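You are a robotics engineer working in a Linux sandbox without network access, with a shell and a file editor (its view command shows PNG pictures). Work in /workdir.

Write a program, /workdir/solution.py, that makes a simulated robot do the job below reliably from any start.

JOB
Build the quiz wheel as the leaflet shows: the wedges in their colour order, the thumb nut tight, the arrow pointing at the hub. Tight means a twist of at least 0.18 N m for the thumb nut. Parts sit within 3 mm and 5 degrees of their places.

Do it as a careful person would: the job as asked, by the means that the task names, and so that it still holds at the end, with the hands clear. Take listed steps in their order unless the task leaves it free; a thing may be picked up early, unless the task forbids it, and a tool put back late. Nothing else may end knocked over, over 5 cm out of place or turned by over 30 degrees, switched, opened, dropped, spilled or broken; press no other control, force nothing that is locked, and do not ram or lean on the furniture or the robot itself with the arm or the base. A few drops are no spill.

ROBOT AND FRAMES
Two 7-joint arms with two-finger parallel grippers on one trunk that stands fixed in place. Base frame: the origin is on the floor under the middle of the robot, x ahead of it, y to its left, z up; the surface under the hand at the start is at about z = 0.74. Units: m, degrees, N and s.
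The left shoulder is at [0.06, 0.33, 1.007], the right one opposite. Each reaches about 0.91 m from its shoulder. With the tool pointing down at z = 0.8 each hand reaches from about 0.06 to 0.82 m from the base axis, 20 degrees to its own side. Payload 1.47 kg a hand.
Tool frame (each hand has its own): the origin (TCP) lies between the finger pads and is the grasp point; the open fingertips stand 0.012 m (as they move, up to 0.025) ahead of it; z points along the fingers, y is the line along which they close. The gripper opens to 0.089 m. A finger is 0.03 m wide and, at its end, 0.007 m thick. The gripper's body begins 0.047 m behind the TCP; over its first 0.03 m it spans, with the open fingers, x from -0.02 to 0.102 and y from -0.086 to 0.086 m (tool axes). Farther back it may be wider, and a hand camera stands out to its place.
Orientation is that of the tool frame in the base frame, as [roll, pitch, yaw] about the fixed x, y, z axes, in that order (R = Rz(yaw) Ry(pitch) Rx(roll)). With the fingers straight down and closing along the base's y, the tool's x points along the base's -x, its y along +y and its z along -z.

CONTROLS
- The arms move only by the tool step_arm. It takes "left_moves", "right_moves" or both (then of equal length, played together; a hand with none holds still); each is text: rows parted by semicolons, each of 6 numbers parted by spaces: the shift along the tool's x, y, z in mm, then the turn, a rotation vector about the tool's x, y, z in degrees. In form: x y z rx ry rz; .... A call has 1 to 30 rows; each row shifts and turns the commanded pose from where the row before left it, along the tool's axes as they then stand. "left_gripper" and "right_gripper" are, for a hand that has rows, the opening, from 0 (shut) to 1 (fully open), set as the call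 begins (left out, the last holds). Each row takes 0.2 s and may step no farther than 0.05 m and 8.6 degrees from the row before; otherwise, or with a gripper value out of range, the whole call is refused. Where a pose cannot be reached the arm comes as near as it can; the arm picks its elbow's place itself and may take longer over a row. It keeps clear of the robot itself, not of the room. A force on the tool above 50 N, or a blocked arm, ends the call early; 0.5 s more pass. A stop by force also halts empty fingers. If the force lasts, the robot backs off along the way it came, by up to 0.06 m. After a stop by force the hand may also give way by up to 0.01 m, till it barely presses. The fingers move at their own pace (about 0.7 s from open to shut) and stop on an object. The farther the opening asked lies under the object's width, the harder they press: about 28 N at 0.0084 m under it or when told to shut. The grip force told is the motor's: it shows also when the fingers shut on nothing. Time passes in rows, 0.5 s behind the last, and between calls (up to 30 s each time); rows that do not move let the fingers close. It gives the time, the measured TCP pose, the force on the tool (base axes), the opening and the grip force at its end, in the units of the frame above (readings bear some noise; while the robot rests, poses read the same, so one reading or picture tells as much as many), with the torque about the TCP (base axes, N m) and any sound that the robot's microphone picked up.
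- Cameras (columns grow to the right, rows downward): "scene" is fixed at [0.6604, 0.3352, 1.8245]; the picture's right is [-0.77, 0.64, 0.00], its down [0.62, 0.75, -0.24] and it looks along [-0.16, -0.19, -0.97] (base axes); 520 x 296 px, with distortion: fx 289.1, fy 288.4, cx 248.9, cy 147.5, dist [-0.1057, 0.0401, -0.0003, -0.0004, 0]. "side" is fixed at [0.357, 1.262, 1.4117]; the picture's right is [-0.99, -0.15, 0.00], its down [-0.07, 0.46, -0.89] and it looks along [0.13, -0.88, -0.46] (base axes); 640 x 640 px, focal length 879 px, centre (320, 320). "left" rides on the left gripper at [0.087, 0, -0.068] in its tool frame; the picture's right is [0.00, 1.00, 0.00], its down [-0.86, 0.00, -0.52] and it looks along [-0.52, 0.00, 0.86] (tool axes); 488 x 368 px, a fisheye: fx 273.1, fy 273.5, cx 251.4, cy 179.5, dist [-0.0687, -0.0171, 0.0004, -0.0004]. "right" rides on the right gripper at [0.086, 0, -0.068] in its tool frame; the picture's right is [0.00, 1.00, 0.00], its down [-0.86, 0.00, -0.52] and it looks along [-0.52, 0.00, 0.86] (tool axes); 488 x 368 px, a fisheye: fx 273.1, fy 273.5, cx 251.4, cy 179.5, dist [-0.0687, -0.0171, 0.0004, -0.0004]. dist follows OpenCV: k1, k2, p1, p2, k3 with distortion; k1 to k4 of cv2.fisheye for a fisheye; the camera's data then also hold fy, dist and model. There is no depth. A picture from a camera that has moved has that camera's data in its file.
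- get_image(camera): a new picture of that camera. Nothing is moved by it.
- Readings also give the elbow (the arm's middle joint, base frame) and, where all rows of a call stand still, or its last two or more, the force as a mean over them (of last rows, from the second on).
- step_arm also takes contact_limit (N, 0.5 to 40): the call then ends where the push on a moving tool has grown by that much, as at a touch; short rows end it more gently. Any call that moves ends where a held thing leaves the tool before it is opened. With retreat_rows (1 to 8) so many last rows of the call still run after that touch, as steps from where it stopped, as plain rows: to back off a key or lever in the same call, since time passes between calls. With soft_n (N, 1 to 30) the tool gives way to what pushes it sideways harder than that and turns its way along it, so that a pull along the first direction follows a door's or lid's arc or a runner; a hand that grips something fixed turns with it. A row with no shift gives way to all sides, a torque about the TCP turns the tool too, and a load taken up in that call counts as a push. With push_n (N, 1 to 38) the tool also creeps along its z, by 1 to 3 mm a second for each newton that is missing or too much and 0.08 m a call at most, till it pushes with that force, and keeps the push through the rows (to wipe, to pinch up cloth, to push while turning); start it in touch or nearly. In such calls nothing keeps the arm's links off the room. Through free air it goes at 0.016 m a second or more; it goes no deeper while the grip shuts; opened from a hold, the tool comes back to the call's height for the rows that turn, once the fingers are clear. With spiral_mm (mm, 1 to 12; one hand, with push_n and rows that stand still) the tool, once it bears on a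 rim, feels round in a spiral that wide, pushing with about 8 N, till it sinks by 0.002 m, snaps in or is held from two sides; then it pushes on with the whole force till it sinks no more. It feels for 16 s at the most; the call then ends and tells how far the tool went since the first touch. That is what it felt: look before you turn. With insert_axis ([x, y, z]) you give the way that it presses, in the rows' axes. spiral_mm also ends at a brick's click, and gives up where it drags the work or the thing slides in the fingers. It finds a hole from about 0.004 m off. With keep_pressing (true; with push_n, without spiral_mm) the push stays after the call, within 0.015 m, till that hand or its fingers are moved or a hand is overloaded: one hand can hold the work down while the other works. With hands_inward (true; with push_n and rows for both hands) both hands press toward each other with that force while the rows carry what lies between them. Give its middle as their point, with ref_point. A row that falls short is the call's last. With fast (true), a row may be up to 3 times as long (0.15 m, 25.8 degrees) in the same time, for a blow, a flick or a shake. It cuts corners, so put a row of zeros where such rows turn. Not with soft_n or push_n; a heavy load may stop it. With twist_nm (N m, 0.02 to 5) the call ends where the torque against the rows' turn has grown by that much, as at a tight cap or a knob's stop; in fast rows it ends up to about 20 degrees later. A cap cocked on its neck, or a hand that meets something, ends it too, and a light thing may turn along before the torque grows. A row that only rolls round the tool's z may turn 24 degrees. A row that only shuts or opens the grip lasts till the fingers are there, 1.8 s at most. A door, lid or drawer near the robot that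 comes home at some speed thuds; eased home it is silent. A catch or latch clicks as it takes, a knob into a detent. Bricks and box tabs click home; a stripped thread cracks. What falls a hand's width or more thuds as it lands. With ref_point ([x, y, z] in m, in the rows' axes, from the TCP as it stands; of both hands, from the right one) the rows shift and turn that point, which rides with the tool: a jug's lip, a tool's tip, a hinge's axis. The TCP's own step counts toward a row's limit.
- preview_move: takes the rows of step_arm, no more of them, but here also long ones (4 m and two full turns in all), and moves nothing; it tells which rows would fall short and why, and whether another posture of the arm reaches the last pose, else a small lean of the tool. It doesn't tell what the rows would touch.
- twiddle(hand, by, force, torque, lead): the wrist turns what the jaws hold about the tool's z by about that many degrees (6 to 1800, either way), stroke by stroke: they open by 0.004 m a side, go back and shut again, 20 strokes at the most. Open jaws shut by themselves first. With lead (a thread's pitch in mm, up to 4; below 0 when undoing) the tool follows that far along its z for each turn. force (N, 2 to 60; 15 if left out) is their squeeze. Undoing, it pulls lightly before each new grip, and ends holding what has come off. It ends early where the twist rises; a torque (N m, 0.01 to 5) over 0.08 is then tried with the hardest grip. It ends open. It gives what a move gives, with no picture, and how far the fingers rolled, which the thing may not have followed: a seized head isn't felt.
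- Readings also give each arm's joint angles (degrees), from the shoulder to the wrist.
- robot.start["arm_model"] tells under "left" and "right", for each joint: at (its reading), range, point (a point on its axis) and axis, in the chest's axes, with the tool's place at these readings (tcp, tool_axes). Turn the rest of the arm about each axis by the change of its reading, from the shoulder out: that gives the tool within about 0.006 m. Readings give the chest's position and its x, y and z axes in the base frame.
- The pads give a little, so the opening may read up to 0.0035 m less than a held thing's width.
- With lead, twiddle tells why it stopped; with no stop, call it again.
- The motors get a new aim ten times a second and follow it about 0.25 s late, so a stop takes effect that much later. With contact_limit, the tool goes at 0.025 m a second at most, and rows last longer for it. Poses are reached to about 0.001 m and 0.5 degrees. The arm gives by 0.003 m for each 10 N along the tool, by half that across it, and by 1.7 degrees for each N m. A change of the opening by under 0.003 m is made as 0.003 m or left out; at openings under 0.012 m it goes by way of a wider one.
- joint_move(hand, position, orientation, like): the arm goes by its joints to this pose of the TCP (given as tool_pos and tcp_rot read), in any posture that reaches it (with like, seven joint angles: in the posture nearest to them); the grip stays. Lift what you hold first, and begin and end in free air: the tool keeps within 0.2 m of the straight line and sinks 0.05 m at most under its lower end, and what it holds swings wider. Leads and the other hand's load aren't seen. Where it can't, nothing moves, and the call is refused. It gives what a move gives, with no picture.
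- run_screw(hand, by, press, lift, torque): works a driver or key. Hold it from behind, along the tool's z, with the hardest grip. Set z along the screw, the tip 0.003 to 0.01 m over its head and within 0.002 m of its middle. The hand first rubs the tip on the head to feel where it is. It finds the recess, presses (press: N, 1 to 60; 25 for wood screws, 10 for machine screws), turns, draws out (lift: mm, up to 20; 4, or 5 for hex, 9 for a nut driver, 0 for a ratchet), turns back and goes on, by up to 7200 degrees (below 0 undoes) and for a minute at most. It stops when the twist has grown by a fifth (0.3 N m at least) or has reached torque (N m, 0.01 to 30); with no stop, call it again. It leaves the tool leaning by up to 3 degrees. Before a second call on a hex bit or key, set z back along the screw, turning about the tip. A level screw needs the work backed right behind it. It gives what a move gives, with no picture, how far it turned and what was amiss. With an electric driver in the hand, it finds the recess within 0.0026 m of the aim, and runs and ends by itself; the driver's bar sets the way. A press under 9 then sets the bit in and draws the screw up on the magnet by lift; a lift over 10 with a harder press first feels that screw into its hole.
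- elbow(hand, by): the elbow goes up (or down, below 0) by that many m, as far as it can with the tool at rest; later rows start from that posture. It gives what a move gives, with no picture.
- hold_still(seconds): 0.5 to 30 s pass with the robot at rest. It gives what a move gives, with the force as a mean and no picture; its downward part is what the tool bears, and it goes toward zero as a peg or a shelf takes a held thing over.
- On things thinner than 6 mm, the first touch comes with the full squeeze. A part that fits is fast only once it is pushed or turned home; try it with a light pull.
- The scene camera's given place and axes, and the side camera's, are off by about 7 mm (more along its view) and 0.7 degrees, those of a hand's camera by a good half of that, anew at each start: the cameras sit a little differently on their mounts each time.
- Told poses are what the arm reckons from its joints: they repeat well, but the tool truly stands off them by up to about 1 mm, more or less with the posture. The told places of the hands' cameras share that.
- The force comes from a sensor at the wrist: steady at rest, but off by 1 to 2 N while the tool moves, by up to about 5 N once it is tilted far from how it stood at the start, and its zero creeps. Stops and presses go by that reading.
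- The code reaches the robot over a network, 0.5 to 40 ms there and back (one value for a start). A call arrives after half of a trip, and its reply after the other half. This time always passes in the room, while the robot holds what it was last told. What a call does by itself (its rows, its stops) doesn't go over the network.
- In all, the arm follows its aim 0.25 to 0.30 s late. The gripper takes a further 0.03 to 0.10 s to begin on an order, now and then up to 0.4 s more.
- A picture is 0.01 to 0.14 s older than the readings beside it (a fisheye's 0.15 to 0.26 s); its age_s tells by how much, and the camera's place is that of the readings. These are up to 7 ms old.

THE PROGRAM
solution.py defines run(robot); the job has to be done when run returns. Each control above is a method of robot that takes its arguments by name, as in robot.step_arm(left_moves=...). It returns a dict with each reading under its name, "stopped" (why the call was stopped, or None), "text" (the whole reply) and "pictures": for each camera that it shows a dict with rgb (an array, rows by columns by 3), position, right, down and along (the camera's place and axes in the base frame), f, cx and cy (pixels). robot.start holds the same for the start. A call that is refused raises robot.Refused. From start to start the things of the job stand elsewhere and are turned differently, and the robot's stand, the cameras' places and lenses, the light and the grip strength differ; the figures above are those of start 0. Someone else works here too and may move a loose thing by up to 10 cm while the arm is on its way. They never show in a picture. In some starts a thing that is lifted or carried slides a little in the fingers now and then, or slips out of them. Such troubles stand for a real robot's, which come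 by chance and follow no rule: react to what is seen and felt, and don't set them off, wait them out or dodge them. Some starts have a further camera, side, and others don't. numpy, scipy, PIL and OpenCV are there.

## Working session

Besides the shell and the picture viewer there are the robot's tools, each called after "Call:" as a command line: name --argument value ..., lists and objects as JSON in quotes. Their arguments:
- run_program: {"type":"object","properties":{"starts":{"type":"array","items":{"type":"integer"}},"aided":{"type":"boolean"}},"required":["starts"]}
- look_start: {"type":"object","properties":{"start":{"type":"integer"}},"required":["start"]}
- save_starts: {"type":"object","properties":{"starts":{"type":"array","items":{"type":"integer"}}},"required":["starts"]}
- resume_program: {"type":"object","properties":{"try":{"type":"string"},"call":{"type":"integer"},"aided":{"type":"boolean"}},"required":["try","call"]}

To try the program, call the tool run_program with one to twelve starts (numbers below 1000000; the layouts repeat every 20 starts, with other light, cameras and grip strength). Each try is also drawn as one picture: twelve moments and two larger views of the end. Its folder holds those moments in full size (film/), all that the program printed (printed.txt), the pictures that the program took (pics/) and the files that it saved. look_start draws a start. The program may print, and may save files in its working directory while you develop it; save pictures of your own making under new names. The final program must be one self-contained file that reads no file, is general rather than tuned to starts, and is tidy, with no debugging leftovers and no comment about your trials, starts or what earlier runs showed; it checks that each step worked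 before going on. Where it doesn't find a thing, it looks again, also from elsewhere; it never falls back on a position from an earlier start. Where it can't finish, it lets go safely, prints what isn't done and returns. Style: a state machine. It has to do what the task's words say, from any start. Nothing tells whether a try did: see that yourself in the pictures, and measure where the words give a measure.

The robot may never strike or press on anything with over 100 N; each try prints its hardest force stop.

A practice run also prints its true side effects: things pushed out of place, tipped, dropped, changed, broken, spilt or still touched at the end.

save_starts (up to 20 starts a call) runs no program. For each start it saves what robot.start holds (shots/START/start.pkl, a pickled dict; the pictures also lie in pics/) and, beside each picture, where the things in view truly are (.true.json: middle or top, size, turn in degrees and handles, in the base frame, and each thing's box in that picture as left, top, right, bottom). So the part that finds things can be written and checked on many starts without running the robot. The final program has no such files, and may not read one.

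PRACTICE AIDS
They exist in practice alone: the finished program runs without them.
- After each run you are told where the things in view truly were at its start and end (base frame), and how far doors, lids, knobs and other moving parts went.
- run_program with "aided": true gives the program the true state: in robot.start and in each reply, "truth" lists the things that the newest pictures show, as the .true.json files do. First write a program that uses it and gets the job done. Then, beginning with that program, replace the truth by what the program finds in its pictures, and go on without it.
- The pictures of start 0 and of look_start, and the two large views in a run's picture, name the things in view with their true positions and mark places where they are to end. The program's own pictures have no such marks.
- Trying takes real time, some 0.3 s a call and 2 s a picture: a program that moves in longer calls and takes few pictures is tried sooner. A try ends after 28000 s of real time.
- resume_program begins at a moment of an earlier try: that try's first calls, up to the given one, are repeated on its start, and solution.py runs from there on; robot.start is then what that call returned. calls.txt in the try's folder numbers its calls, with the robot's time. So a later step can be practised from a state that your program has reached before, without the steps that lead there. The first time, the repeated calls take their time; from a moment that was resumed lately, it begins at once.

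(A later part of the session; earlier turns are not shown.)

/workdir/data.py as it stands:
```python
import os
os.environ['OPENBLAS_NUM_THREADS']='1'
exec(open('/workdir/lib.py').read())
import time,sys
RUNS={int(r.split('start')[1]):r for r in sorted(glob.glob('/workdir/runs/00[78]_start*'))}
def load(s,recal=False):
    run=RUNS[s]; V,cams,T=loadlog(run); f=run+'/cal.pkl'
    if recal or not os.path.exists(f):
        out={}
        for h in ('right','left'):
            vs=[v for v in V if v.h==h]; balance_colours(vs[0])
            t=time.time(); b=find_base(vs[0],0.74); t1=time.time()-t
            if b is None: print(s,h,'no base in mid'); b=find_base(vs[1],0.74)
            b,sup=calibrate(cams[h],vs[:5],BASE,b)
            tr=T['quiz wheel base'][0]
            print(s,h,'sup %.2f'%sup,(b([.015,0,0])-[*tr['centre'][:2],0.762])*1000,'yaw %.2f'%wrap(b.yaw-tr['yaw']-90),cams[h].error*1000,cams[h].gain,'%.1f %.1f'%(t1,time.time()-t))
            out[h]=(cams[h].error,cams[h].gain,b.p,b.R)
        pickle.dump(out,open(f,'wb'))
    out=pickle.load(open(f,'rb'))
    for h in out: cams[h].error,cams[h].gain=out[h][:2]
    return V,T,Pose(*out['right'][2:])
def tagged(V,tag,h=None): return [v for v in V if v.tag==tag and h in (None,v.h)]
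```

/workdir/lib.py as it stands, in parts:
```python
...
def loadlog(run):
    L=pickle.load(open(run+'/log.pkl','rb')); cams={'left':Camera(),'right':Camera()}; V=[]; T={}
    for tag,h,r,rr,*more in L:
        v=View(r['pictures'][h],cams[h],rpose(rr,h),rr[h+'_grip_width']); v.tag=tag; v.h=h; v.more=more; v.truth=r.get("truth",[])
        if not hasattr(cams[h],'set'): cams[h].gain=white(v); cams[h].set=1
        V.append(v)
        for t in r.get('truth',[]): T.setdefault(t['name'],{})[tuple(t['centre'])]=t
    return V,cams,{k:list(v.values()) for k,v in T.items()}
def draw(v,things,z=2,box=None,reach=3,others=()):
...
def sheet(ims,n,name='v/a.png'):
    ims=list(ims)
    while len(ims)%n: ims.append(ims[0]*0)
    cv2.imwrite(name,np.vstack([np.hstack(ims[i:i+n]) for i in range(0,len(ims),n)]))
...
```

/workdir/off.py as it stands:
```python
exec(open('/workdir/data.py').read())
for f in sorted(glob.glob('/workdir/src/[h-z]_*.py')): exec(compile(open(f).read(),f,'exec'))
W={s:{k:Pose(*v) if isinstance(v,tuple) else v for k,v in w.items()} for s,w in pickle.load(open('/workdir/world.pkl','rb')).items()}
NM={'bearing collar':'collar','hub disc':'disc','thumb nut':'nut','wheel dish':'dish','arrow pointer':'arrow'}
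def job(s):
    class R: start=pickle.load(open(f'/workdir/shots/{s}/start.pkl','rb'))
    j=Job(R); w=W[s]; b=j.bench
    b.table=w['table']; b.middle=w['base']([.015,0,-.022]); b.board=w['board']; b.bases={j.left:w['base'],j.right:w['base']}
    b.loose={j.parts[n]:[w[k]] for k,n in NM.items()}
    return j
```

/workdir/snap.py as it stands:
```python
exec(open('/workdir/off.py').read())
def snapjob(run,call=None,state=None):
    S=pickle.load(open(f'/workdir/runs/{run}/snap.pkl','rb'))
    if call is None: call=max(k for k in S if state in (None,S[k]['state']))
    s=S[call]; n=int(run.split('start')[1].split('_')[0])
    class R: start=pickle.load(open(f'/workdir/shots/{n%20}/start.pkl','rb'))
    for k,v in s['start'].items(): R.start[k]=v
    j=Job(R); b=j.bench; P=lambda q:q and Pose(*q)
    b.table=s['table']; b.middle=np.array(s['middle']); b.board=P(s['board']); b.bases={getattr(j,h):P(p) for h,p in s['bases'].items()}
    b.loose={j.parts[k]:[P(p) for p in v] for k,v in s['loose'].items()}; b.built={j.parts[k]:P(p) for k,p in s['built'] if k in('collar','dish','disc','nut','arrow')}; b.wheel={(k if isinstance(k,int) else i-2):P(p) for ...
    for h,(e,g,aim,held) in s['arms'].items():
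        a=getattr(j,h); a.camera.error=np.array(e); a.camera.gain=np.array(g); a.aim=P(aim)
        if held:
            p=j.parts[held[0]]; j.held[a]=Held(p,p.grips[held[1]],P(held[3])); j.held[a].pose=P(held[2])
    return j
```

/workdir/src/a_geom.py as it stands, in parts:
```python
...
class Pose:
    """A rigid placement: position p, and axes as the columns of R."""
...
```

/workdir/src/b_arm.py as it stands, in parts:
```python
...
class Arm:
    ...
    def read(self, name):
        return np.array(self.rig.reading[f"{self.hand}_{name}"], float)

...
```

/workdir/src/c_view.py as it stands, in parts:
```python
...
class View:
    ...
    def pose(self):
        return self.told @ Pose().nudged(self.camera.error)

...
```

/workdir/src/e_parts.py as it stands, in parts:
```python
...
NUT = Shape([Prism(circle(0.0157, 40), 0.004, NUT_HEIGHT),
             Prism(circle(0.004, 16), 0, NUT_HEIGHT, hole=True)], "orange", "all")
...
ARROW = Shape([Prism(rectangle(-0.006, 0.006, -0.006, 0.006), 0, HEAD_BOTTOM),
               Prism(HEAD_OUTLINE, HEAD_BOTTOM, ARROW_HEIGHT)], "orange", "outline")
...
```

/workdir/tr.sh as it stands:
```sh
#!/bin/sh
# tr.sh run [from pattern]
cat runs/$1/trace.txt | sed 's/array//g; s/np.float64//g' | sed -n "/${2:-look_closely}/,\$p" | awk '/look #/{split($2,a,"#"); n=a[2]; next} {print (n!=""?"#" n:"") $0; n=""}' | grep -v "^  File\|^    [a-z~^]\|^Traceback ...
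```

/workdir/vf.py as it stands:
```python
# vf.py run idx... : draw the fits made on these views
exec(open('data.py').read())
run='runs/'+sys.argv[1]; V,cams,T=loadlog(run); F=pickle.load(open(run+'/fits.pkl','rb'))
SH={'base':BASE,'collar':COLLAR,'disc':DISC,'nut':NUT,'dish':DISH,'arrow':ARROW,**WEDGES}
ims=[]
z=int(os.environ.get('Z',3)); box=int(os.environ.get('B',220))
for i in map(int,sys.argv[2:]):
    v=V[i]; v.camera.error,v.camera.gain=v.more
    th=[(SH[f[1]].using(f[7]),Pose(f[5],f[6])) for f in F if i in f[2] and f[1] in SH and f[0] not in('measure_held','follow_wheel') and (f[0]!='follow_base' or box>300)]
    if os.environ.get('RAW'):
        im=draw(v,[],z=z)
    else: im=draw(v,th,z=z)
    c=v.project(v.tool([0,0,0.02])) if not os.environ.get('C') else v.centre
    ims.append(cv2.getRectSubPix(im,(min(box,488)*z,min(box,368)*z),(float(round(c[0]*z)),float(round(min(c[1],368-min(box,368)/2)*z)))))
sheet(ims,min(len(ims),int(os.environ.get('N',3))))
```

```bash
cd /workdir; ./tr.sh 015_start0 "STATE WEDGES" 420 | head -90
```

```text
STATE WEDGES call 395 t 640.1
#3  look_closely call 414 cpu 4.5 ('blue wedge', '[550.9 341.3 747.2] yaw -9.7 tilt 2.1')
  plan_grip call 414 cpu 0.2 ('round', 'cost 0.0 lean 2 roll -21 open 27')
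#4   fit take blue sup 1.00 n105 moved [ 0.2 -0.4 -0.7] [0.  1.3 0.3]
   call 420 step_arm left {'contact_limit': 4} -> row 14 (left): touch [551.1 342.2 783.9] F [0.4, 0.4, 0.4] T [-0.03, 0.02, 0.0] w 0.0268 t 678.3
  take call 421 cpu 0.1 ('blue wedge', 0.0128, ([-0.1,  0. ,  0. ]))
#5   fit measure_held blue sup 0.60 n109 moved [ 0.9  0.1 -0.1] [-0.4  0.4 -1.1]
  measure_held call 426 cpu 0.7 (([-0.3, -0.9,  2. ]), ([-0.8, -1.1,  0.4]), 0.0128)
   fit follow_base group2 sup 0.84 n180 moved [-1.1  0.4 -0. ] [0. 0. 0.]
   call 430 step_arm left {'contact_limit': 4} -> row 23 (left): touch [598.4  43.4 818.6] F [-0.7, 0.2, 0.5] T [-0.05, -0.01, 0.01] w 0.0128 t 696.0
  let_go blue wedge [49.3 -0.2 19.4] yaw -0.8 tilt 0.1 F [-2.6  0.2  0.5] call 431
#7   fit follow_base group2 sup 0.94 n261 moved [ 0.8 -0.4 -0. ] [-0.   0.  -0.1]
  follow_wheel call 439 cpu 0.7 {0: '-1.1/0.2', 1: '0.8/-0.2', 2: '-0.1/0.9', 3: '0.1/0.3', 4: '-0.1/-0.6', 5: '-1.1/0.4', 6: '-1.1/-0.4', 7: '-1.0/-0.6'}
   fit wedges blue sup 0.98 n190 moved [ 0.7  0.9 -0.6] [ 0.  -0.1  0.2]
STATE WEDGES call 439 t 704.2
STATE DISC call 439 t 704.2
#9  overlook call 446 cpu 3.8 (([ 564., -236.,  740.]), '[ 580.2 -240.   752.1] yaw -1.0 tilt 0.0', {'disc': [([419., 182., 731.])]})
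#13  look_closely call 466 cpu 0.7 ('disc', None)
#15  overlook call 474 cpu 3.7 (([444., -76., 740.]), '[ 581.1 -240.3  752.5] yaw -1.0 tilt 0.0', {'disc': [([621., -89., 751.])]})
#19  look_closely call 493 cpu 2.8 ('disc', '[621.6 -89.7 751.2] yaw -0.3 tilt 32.4')
  plan_grip call 493 cpu 2.1 ('round', 'cost 2.4 lean 21 roll -101 open 60')
#20   fit take disc sup 0.49 n92 moved [-0.4  0.1  0.2] [ 0.  -0.   0.2]
   call 499 step_arm right {'contact_limit': 4} ->  [620.3 -74.1 774.6] F [-1.2, 0.2, 0.2] T [0.0, -0.17, 0.08] w 0.0596 t 798.7
  take call 500 cpu 0.1 ('disc', 0.0461, ([ 0.7,  0. , -0.2]))
#21   fit measure_held disc sup 0.81 n124 moved [-0.1 -0.6  0.3] [-2.2 -0.7 -2.6]
  measure_held call 505 cpu 0.0 (([ 0.2,  0.3, -0.4]), ([-1.4, -1.1,  3. ]), 0.0461)
   fit follow_base group2 sup 0.79 n142 moved [1.4 0.2 0. ] [0.  0.  0.1]
   call 509 step_arm right {'contact_limit': 5} ->  [549.7  41.1 833.1] F [-1.5, -0.7, 3.4] T [0.02, -0.08, 0.03] w 0.0461 t 814.5
  let_go disc [-0.  -0.6 42.7] yaw 120.1 tilt 0.3 F [-1.5 -0.7  3.4] call 509
#22   fit follow_base group2 sup 0.91 n263 moved [-0.2 -0.3  0. ] [ 0.   0.  -0.1]
  follow_wheel call 515 cpu 0.7 {0: '-1.0/0.4', 1: '-1.6/2.2', 2: '-0.1/0.9', 3: '0.1/-1.3', 4: '-0.3/-0.4', 5: '-1.4/0.6', 6: '-1.3/-0.4', 7: '-1.0/-0.5'}
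   call 517 step_arm right {'contact_limit': 4} -> row 14 (right): touch [549.4  42.9 839.7] F [-1.2, -0.2, 0.7] T [-0.02, -0.14, 0.01] w 0.0187 t 826.4
   call 518 step_arm right {'push_n': 8} ->  [549.5  43.1 839.7] F [-4.4, -2.8, 8.0] T [-0.08, -0.05, 0.02] w 0.0187 t 827.3
  feel_top call 518 cpu 0.0 0.7
STATE NUT call 518 t 827.3
#24  look_closely call 529 cpu 0.3 ('nut', '[ 483.9 -321.4  752.3] yaw -3.7 tilt 0.7')
  plan_grip call 529 cpu 0.2 ('round', 'cost 0.0 lean 1 roll 40 open 46')
#25   fit take nut sup 0.93 n81 moved [ 0.1  0.6 -0.2] [-0.3 -0.1  0.1]
   call 535 step_arm right {'contact_limit': 4} ->  [ 483.4 -320.3  781.4] F [-1.1, 0.3, 0.0] T [-0.04, -0.17, 0.02] w 0.0452 t 850.0
  take call 536 cpu 0.1 ('nut', 0.032, ([-0.4,  0. , -0.2]))
#26   fit measure_held nut sup 0.67 n79 moved [-0.9 -0.9 -0.3] [-0.3 -1.1 -0.2]
  measure_held call 540 cpu 0.5 (([-1.8, -0. ,  0.1]), ([-1. ,  0.6,  0.2]), 0.032)
   fit follow_base group2 sup 0.86 n188 moved [ 0.2  0.5 -0. ] [ 0.  0. -0.]
   call 543 step_arm right {'contact_limit': 3} -> row 9 (right): touch [552.   44.6 850.9] F [-1.0, 0.2, -0.2] T [-0.01, -0.16, 0.02] w 0.0308 t 862.0
   call 544 step_arm right {'ref_point': [-0.002223369713857337, -0.00012403658904969195, 0.0], 'push_n': 3} ->  [548.2  43.8 846.7] F [-4.3, -1.6, 3.0] T [0.04, -0.2, -0.23] w 0.0317 t 864.9
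   call 545 step_arm right {'ref_point': [-0.002064382719816127, 0.0009971099916615822, 0.0], 'push_n': 3} ->  [550.7  40.3 845.3] F [-5.4, -3.5, 2.4] T [0.03, -0.21, 0.07] w 0.032 t 870.9
STATE TIGHTEN call 545 t 870.9
   call 546 twiddle right {'by': 1800, 'lead': 1.25, 'torque': 0.28} ->  [549.7  42.3 841.3] F [-0.9, 0.4, -0.4] T [-0.05, -0.14, 0.03] w 0.0472 t 933.1
      text: fingers rolled: 960.0 / strokes: 6
   call 547 twiddle right {'by': 1800, 'lead': 1.25, 'torque': 0.28} ->  [550.   43.1 839.6] F [-1.0, 0.2, -0.3] T [-0.01, -0.15, 0.01] w 0.0468 t 994.8
      text: fingers rolled: 910.0 / strokes: 6
   call 548 twiddle right {'by': 1800, 'lead': 1.25, 'torque': 0.28} -> the twist at the wrist rose to the torque asked for [548.5  41.9 839.9] F [-1.0, 0.1, -0.4] T [0.0, -0.16, 0.02] w 0.0468 t 1017.7
      text: fingers rolled: 83.0 / strokes: 3
  let_go nut [-2.8  0.6 47.9] yaw -102.6 tilt 1.3 F [-1.   0.1 -0.4] call 548
#27   fit follow_base group2 sup 0.90 n264 moved [-1.3 -0.9  0. ] [-0.  -0.  -0.3]
  follow_wheel call 554 cpu 0.8 {0: '-0.3/-0.1', 1: '0.9/0.1', 2: '0.2/-0.2', 3: '0.1/-1.2', 4: '-0.4/0.6', 5: '-1.8/1.1', 6: '-2.1/0.4', 7: '-1.2/-0.2'}
STATE ARROW call 554 t 1025.6
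#29  overlook call 560 cpu 3.7 (([ 564., -236.,  740.]), '[ 580.2 -240.2  751.7] yaw -1.1 tilt 0.0', {'arrow': [([560.,   9., 849.])]})
#33  look_closely call 573 cpu 5.4 ('arrow', None)
#35  overlook call 580 cpu 4.4 (([444., -76., 740.]), '[ 581.2 -240.3  752.5] yaw -1.0 tilt 0.0', {'arrow': [([ 446., -350.,  709.])]})
#37  look_closely call 589 cpu 3.2 ('arrow', '[ 468.4 -383.2  767.6] yaw -83.2 tilt 103.4')
  plan_grip call 589 cpu 5.3 ('post', 'cost 3.7 lean 4 roll 21 open 19')
#38   fit take arrow sup 0.75 n87 moved [0.7 0.1 0.2] [-0.8  2.   1.3]
   call 595 step_arm right {'contact_limit': 4} ->  [ 441.7 -389.7  783.1] F [-1.0, -0.4, -0.5] T [0.07, -0.15, 0.01] w 0.0187 t 1103.9
  take call 596 cpu 0.1 ('arrow', 0.0121, ([ 0.1,  0. , -0.8]))
#39   fit measure_held arrow sup 0.64 n31 moved [ 0.1 -0.2  0.3] [ 0.4 -0.2  0.2]
  measure_held call 600 cpu 0.6 (([-4. ,  0.2,  4.6]), ([ 0.1, -2.7,  0.5]), 0.0121)
#40   fit pass_over arrow sup 0.30 n102 moved [ 0.4 -3.6 -2.3] [ 1.  -0.4  0. ]
#41   fit take arrow sup 0.29 n108 moved [ 0.1  0.2 -0.5] [ 0.2 -0.4  0.1]
  take SETBACK the arrow is not where it was
SETBACK ARROW the arrow is not where it was
#42   fit follow_base group2 sup 0.91 n263 moved [-2.7 -0.6 -0.1] [-0.   0.  -0.2]
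  follow_wheel call 612 cpu 0.6 {0: '0.1/1.0', 1: '0.3/1.5', 2: '-0.6/-0.9', 3: '0.5/0.8', 4: '0.9/0.4', 5: '-1.0/0.0', 6: '-1.9/-1.2', 7: '-0.8/-1.5'}
STATE ARROW call 612 t 1130.0
   call 614 joint_move left {} ->  [349.6 440.5 999.8] F [0.4, -0.2, 0.5] T [0.02, 0.05, 0.01] w 0.0887 t 1141.2
#43   fit measure_held arrow sup 0.82 n25 moved [-0.1 -0.   0. ] [ 0.  0. -0.]
  measure_held call 617 cpu 0.0 (([-4. ,  0.3,  4.5]), ([ 0.1, -2.7,  0.5]), 0.0121)
#44   fit pass_over arrow sup 0.40 n103 moved [ 0.9 -0.7 -3.6] [ 3.4 -0.1  0.1]
#45   fit take arrow sup 0.31 n113 moved [ 0.8  0.6 -0.4] [0.5 0.  0.5]
  take SETBACK the arrow is not where it was
SETBACK ARROW the arrow is not where it was
#46   fit follow_base group2 sup 0.72 n225 moved [ 3.1  0.4 -0. ] [-0.  -0.  -0.1]
   fit follow_wheel green sup 0.54 n60 moved [-0.7 -0.3  0. ] [-0.  -0.  -2.5]
   fit follow_wheel yellow sup 0.71 n85 moved [-2.7 -1.4 -0. ] [-0.  0.  3.]
   fit follow_wheel blue sup 0.67 n90 moved [-8.3 -1.4  0. ] [ 0.   0.  -3.6]
   fit follow_wheel green sup 0.70 n87 moved [-3.6  0.4  0. ] [-0.   0.  -2.3]
   fit follow_wheel yellow sup 0.68 n77 moved [-1.   0.8 -0. ] [ 0.  -0.   2.3]
   fit follow_wheel blue sup 0.74 n91 moved [4.7 0.7 0. ] [-0.  -0.  -1.6]
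  follow_wheel call 629 cpu 0.7 {1: '4.0/-0.6', 2: '-1.5/-1.4', 4: '2.1/1.4', 5: '-3.5/1.1', 6: '-5.7/1.4'}
STATE ARROW call 629 t 1162.9
```

```bash
cd /workdir && ./tr.sh 015_start0 "STATE ARROW call 629" 200 | head -30; B=488 Z=1 N=3 C=1 python3 vf.py 015_start0 26 38 39 40 41 42 46 47 48
```

```text
STATE ARROW call 629 t 1162.9
#47   fit measure_held arrow sup 0.85 n25 moved [ 0.  -0.1  0.1] [-0.3 -0.  -0. ]
  measure_held call 633 cpu 0.0 (([-4. ,  0.3,  4.4]), ([ 0.2, -2.5,  0.5]), 0.0121)
#48   fit pass_over arrow sup 0.34 n102 moved [ 0.5 -3.4 -0.8] [ 0.7 -0.4 -0.2]
#49   fit take arrow sup 0.24 n109 moved [ 0.1  0.4 -0.3] [ 0.1 -0.4  1.2]
  take SETBACK the arrow is not where it was
SETBACK ARROW the arrow is not where it was
   call 644 step_arm right {'contact_limit': 4} -> row 6 (right): touch [ 540.5 -244.2  795.9] F [-1.6, -0.2, -0.3] T [0.02, -0.19, 0.01] w 0.0121 t 1194.7
  let_go arrow [   8.1 -284.    15.6] yaw -73.1 tilt 103.4 F [-1.6 -0.2 -0.3] call 644
#50   fit follow_base group2 sup 0.30 n202 moved [3.  0.1 0. ] [ 0. -0. -1.]
#52   fit follow_base group2 sup 0.24 n187 moved [-2.2  0.  -0. ] [ 0. -0. -2.]
#53   fit follow_base group2 sup 0.24 n187 moved [-2.   0.1 -0. ] [ 0.  0. -2.]
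#55   fit follow_base group2 sup 0.15 n149 moved [ 2.4  1.  -0. ] [ 0.  -0.  -0.7]
#56   fit follow_base group2 sup 0.13 n155 moved [-0.7  0.1 -0. ] [ 0.   0.  -0.4]
#58   fit follow_base group2 sup 0.06 n150 moved [ 1.8 -0.7  0. ] [-0.  -0.   0.4]
```

View /workdir/v/a.png

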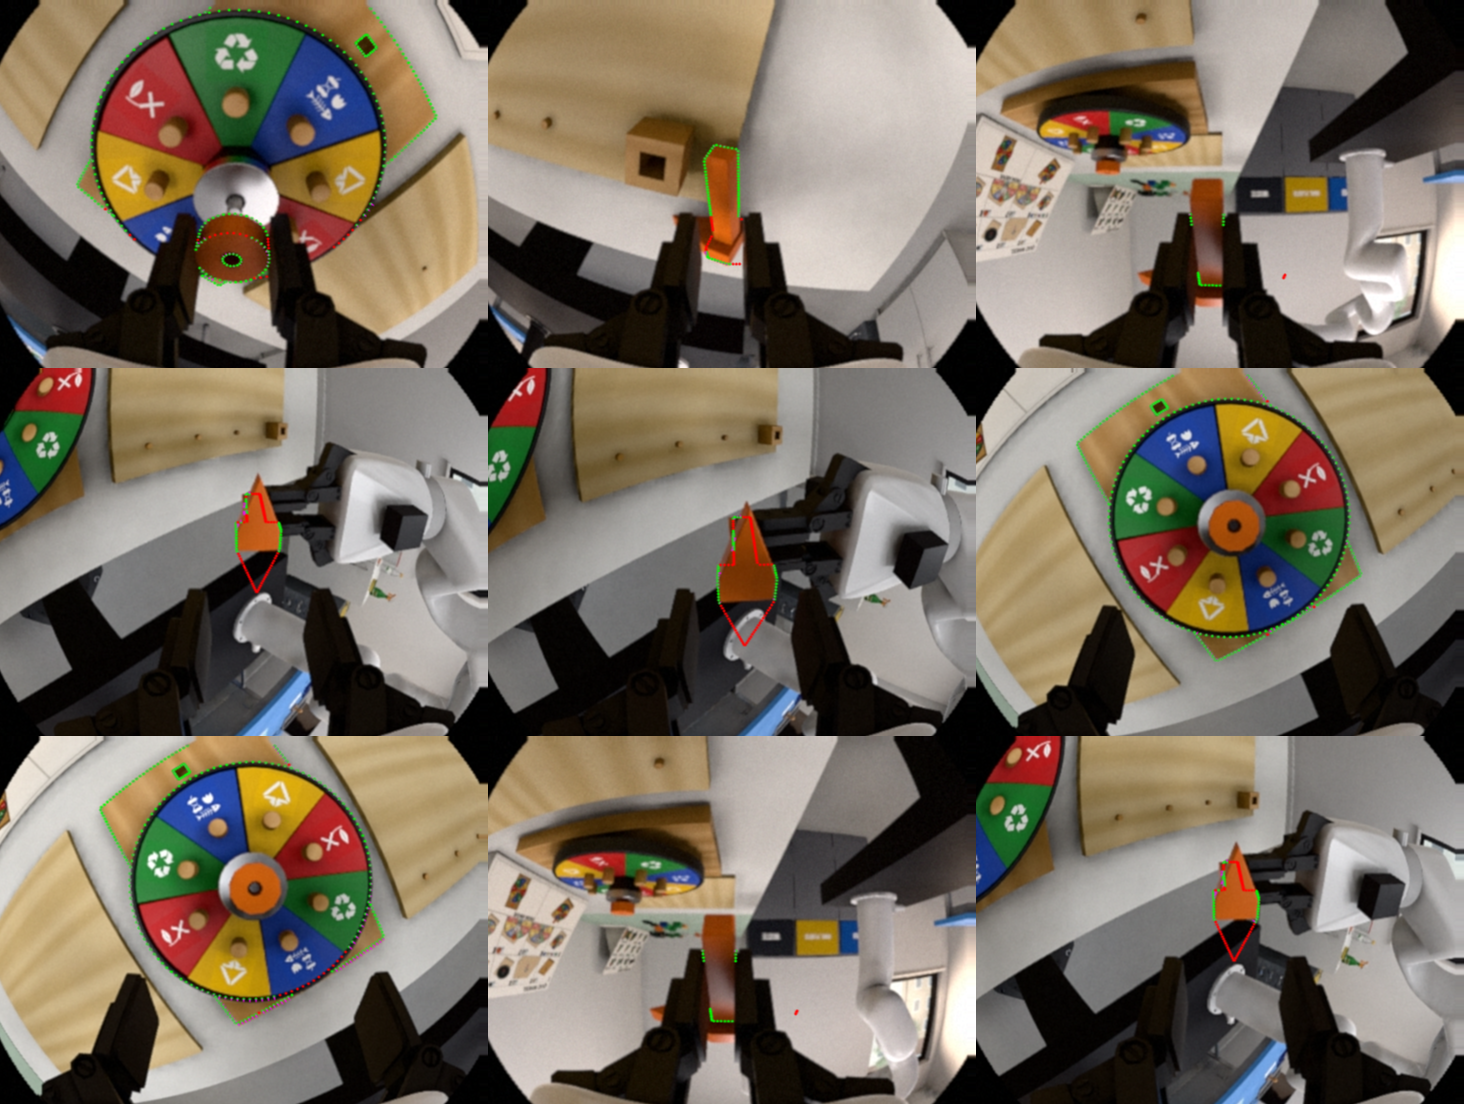

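```bash
cd /workdir && cat > t22.py <<'EOF'
exec(open('snap.py').read())
j=snapjob('015_start0',554); V,cams,T=loadlog('runs/015_start0'); ims=[]
for v in V: v.camera.error,v.camera.gain=V[36].more if v.h=='right' else V[40].more
fits=j.parts['arrow'].find(V[36:38]); print([(f.support,f.count,f.pose.p,f.pose.R) for f in fits])
for v in V[36:38]: ims.append(draw(v,[(ARROW,fits[0].pose)],z=4,box=150))
v=V[26]; F=pickle.load(open('runs/015_start0/fits.pkl','rb')); f=[f for f in F if f[0]=='held' and f[1]=='nut'][0]
ims.append(draw(v,[(NUT,Pose(f[3],f[4]))],z=5,box=120))
ims.append(draw(V[25],[(NUT,Pose(*[f for f in F if f[0]=='take' and f[1]=='nut'][0][5:7]))],z=5,box=120))
ims=[np.clip(255*(im/255.)**0.7,0,255).astype(np.uint8) for im in ims]
sheet(ims,2)
EOF
python3 t22.py
```

```text
[(np.float64(0.9577852785704745), 93, array([ 0.47, -0.38,  0.77]), array([[ 0.11, -0.27, -0.96],
       [-0.96,  0.22, -0.18],
       [ 0.26,  0.94, -0.23]]))]
```

View /workdir/v/a.png

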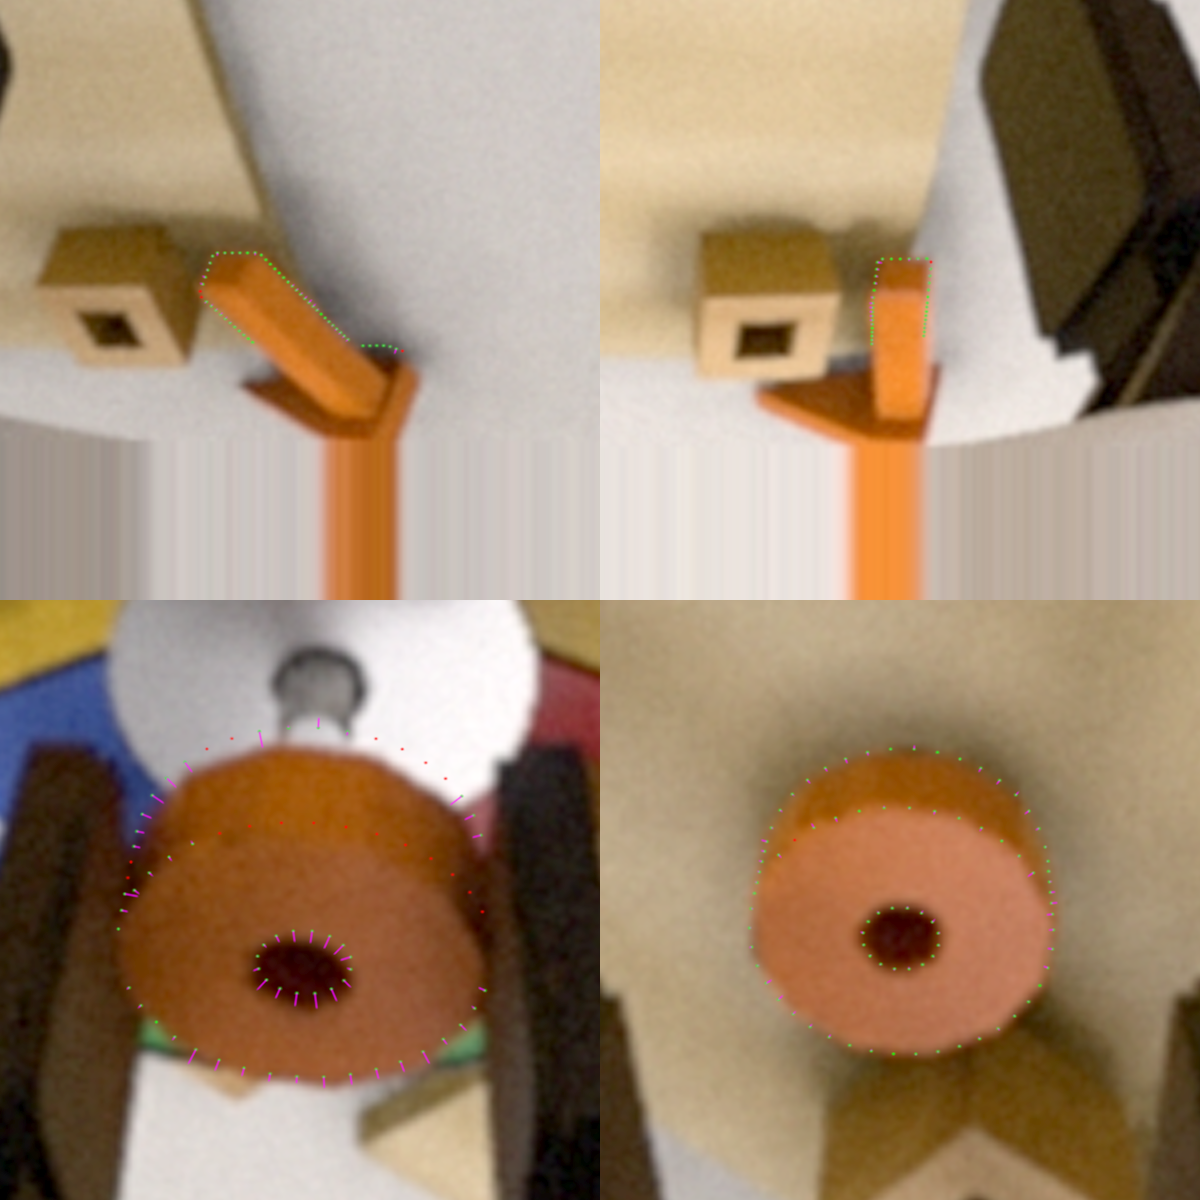

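```bash
cd /workdir && RAW=1 B=488 Z=2 N=2 C=1 python3 vf.py 015_start0 8 9 34 35
```

```text
(no output)
```

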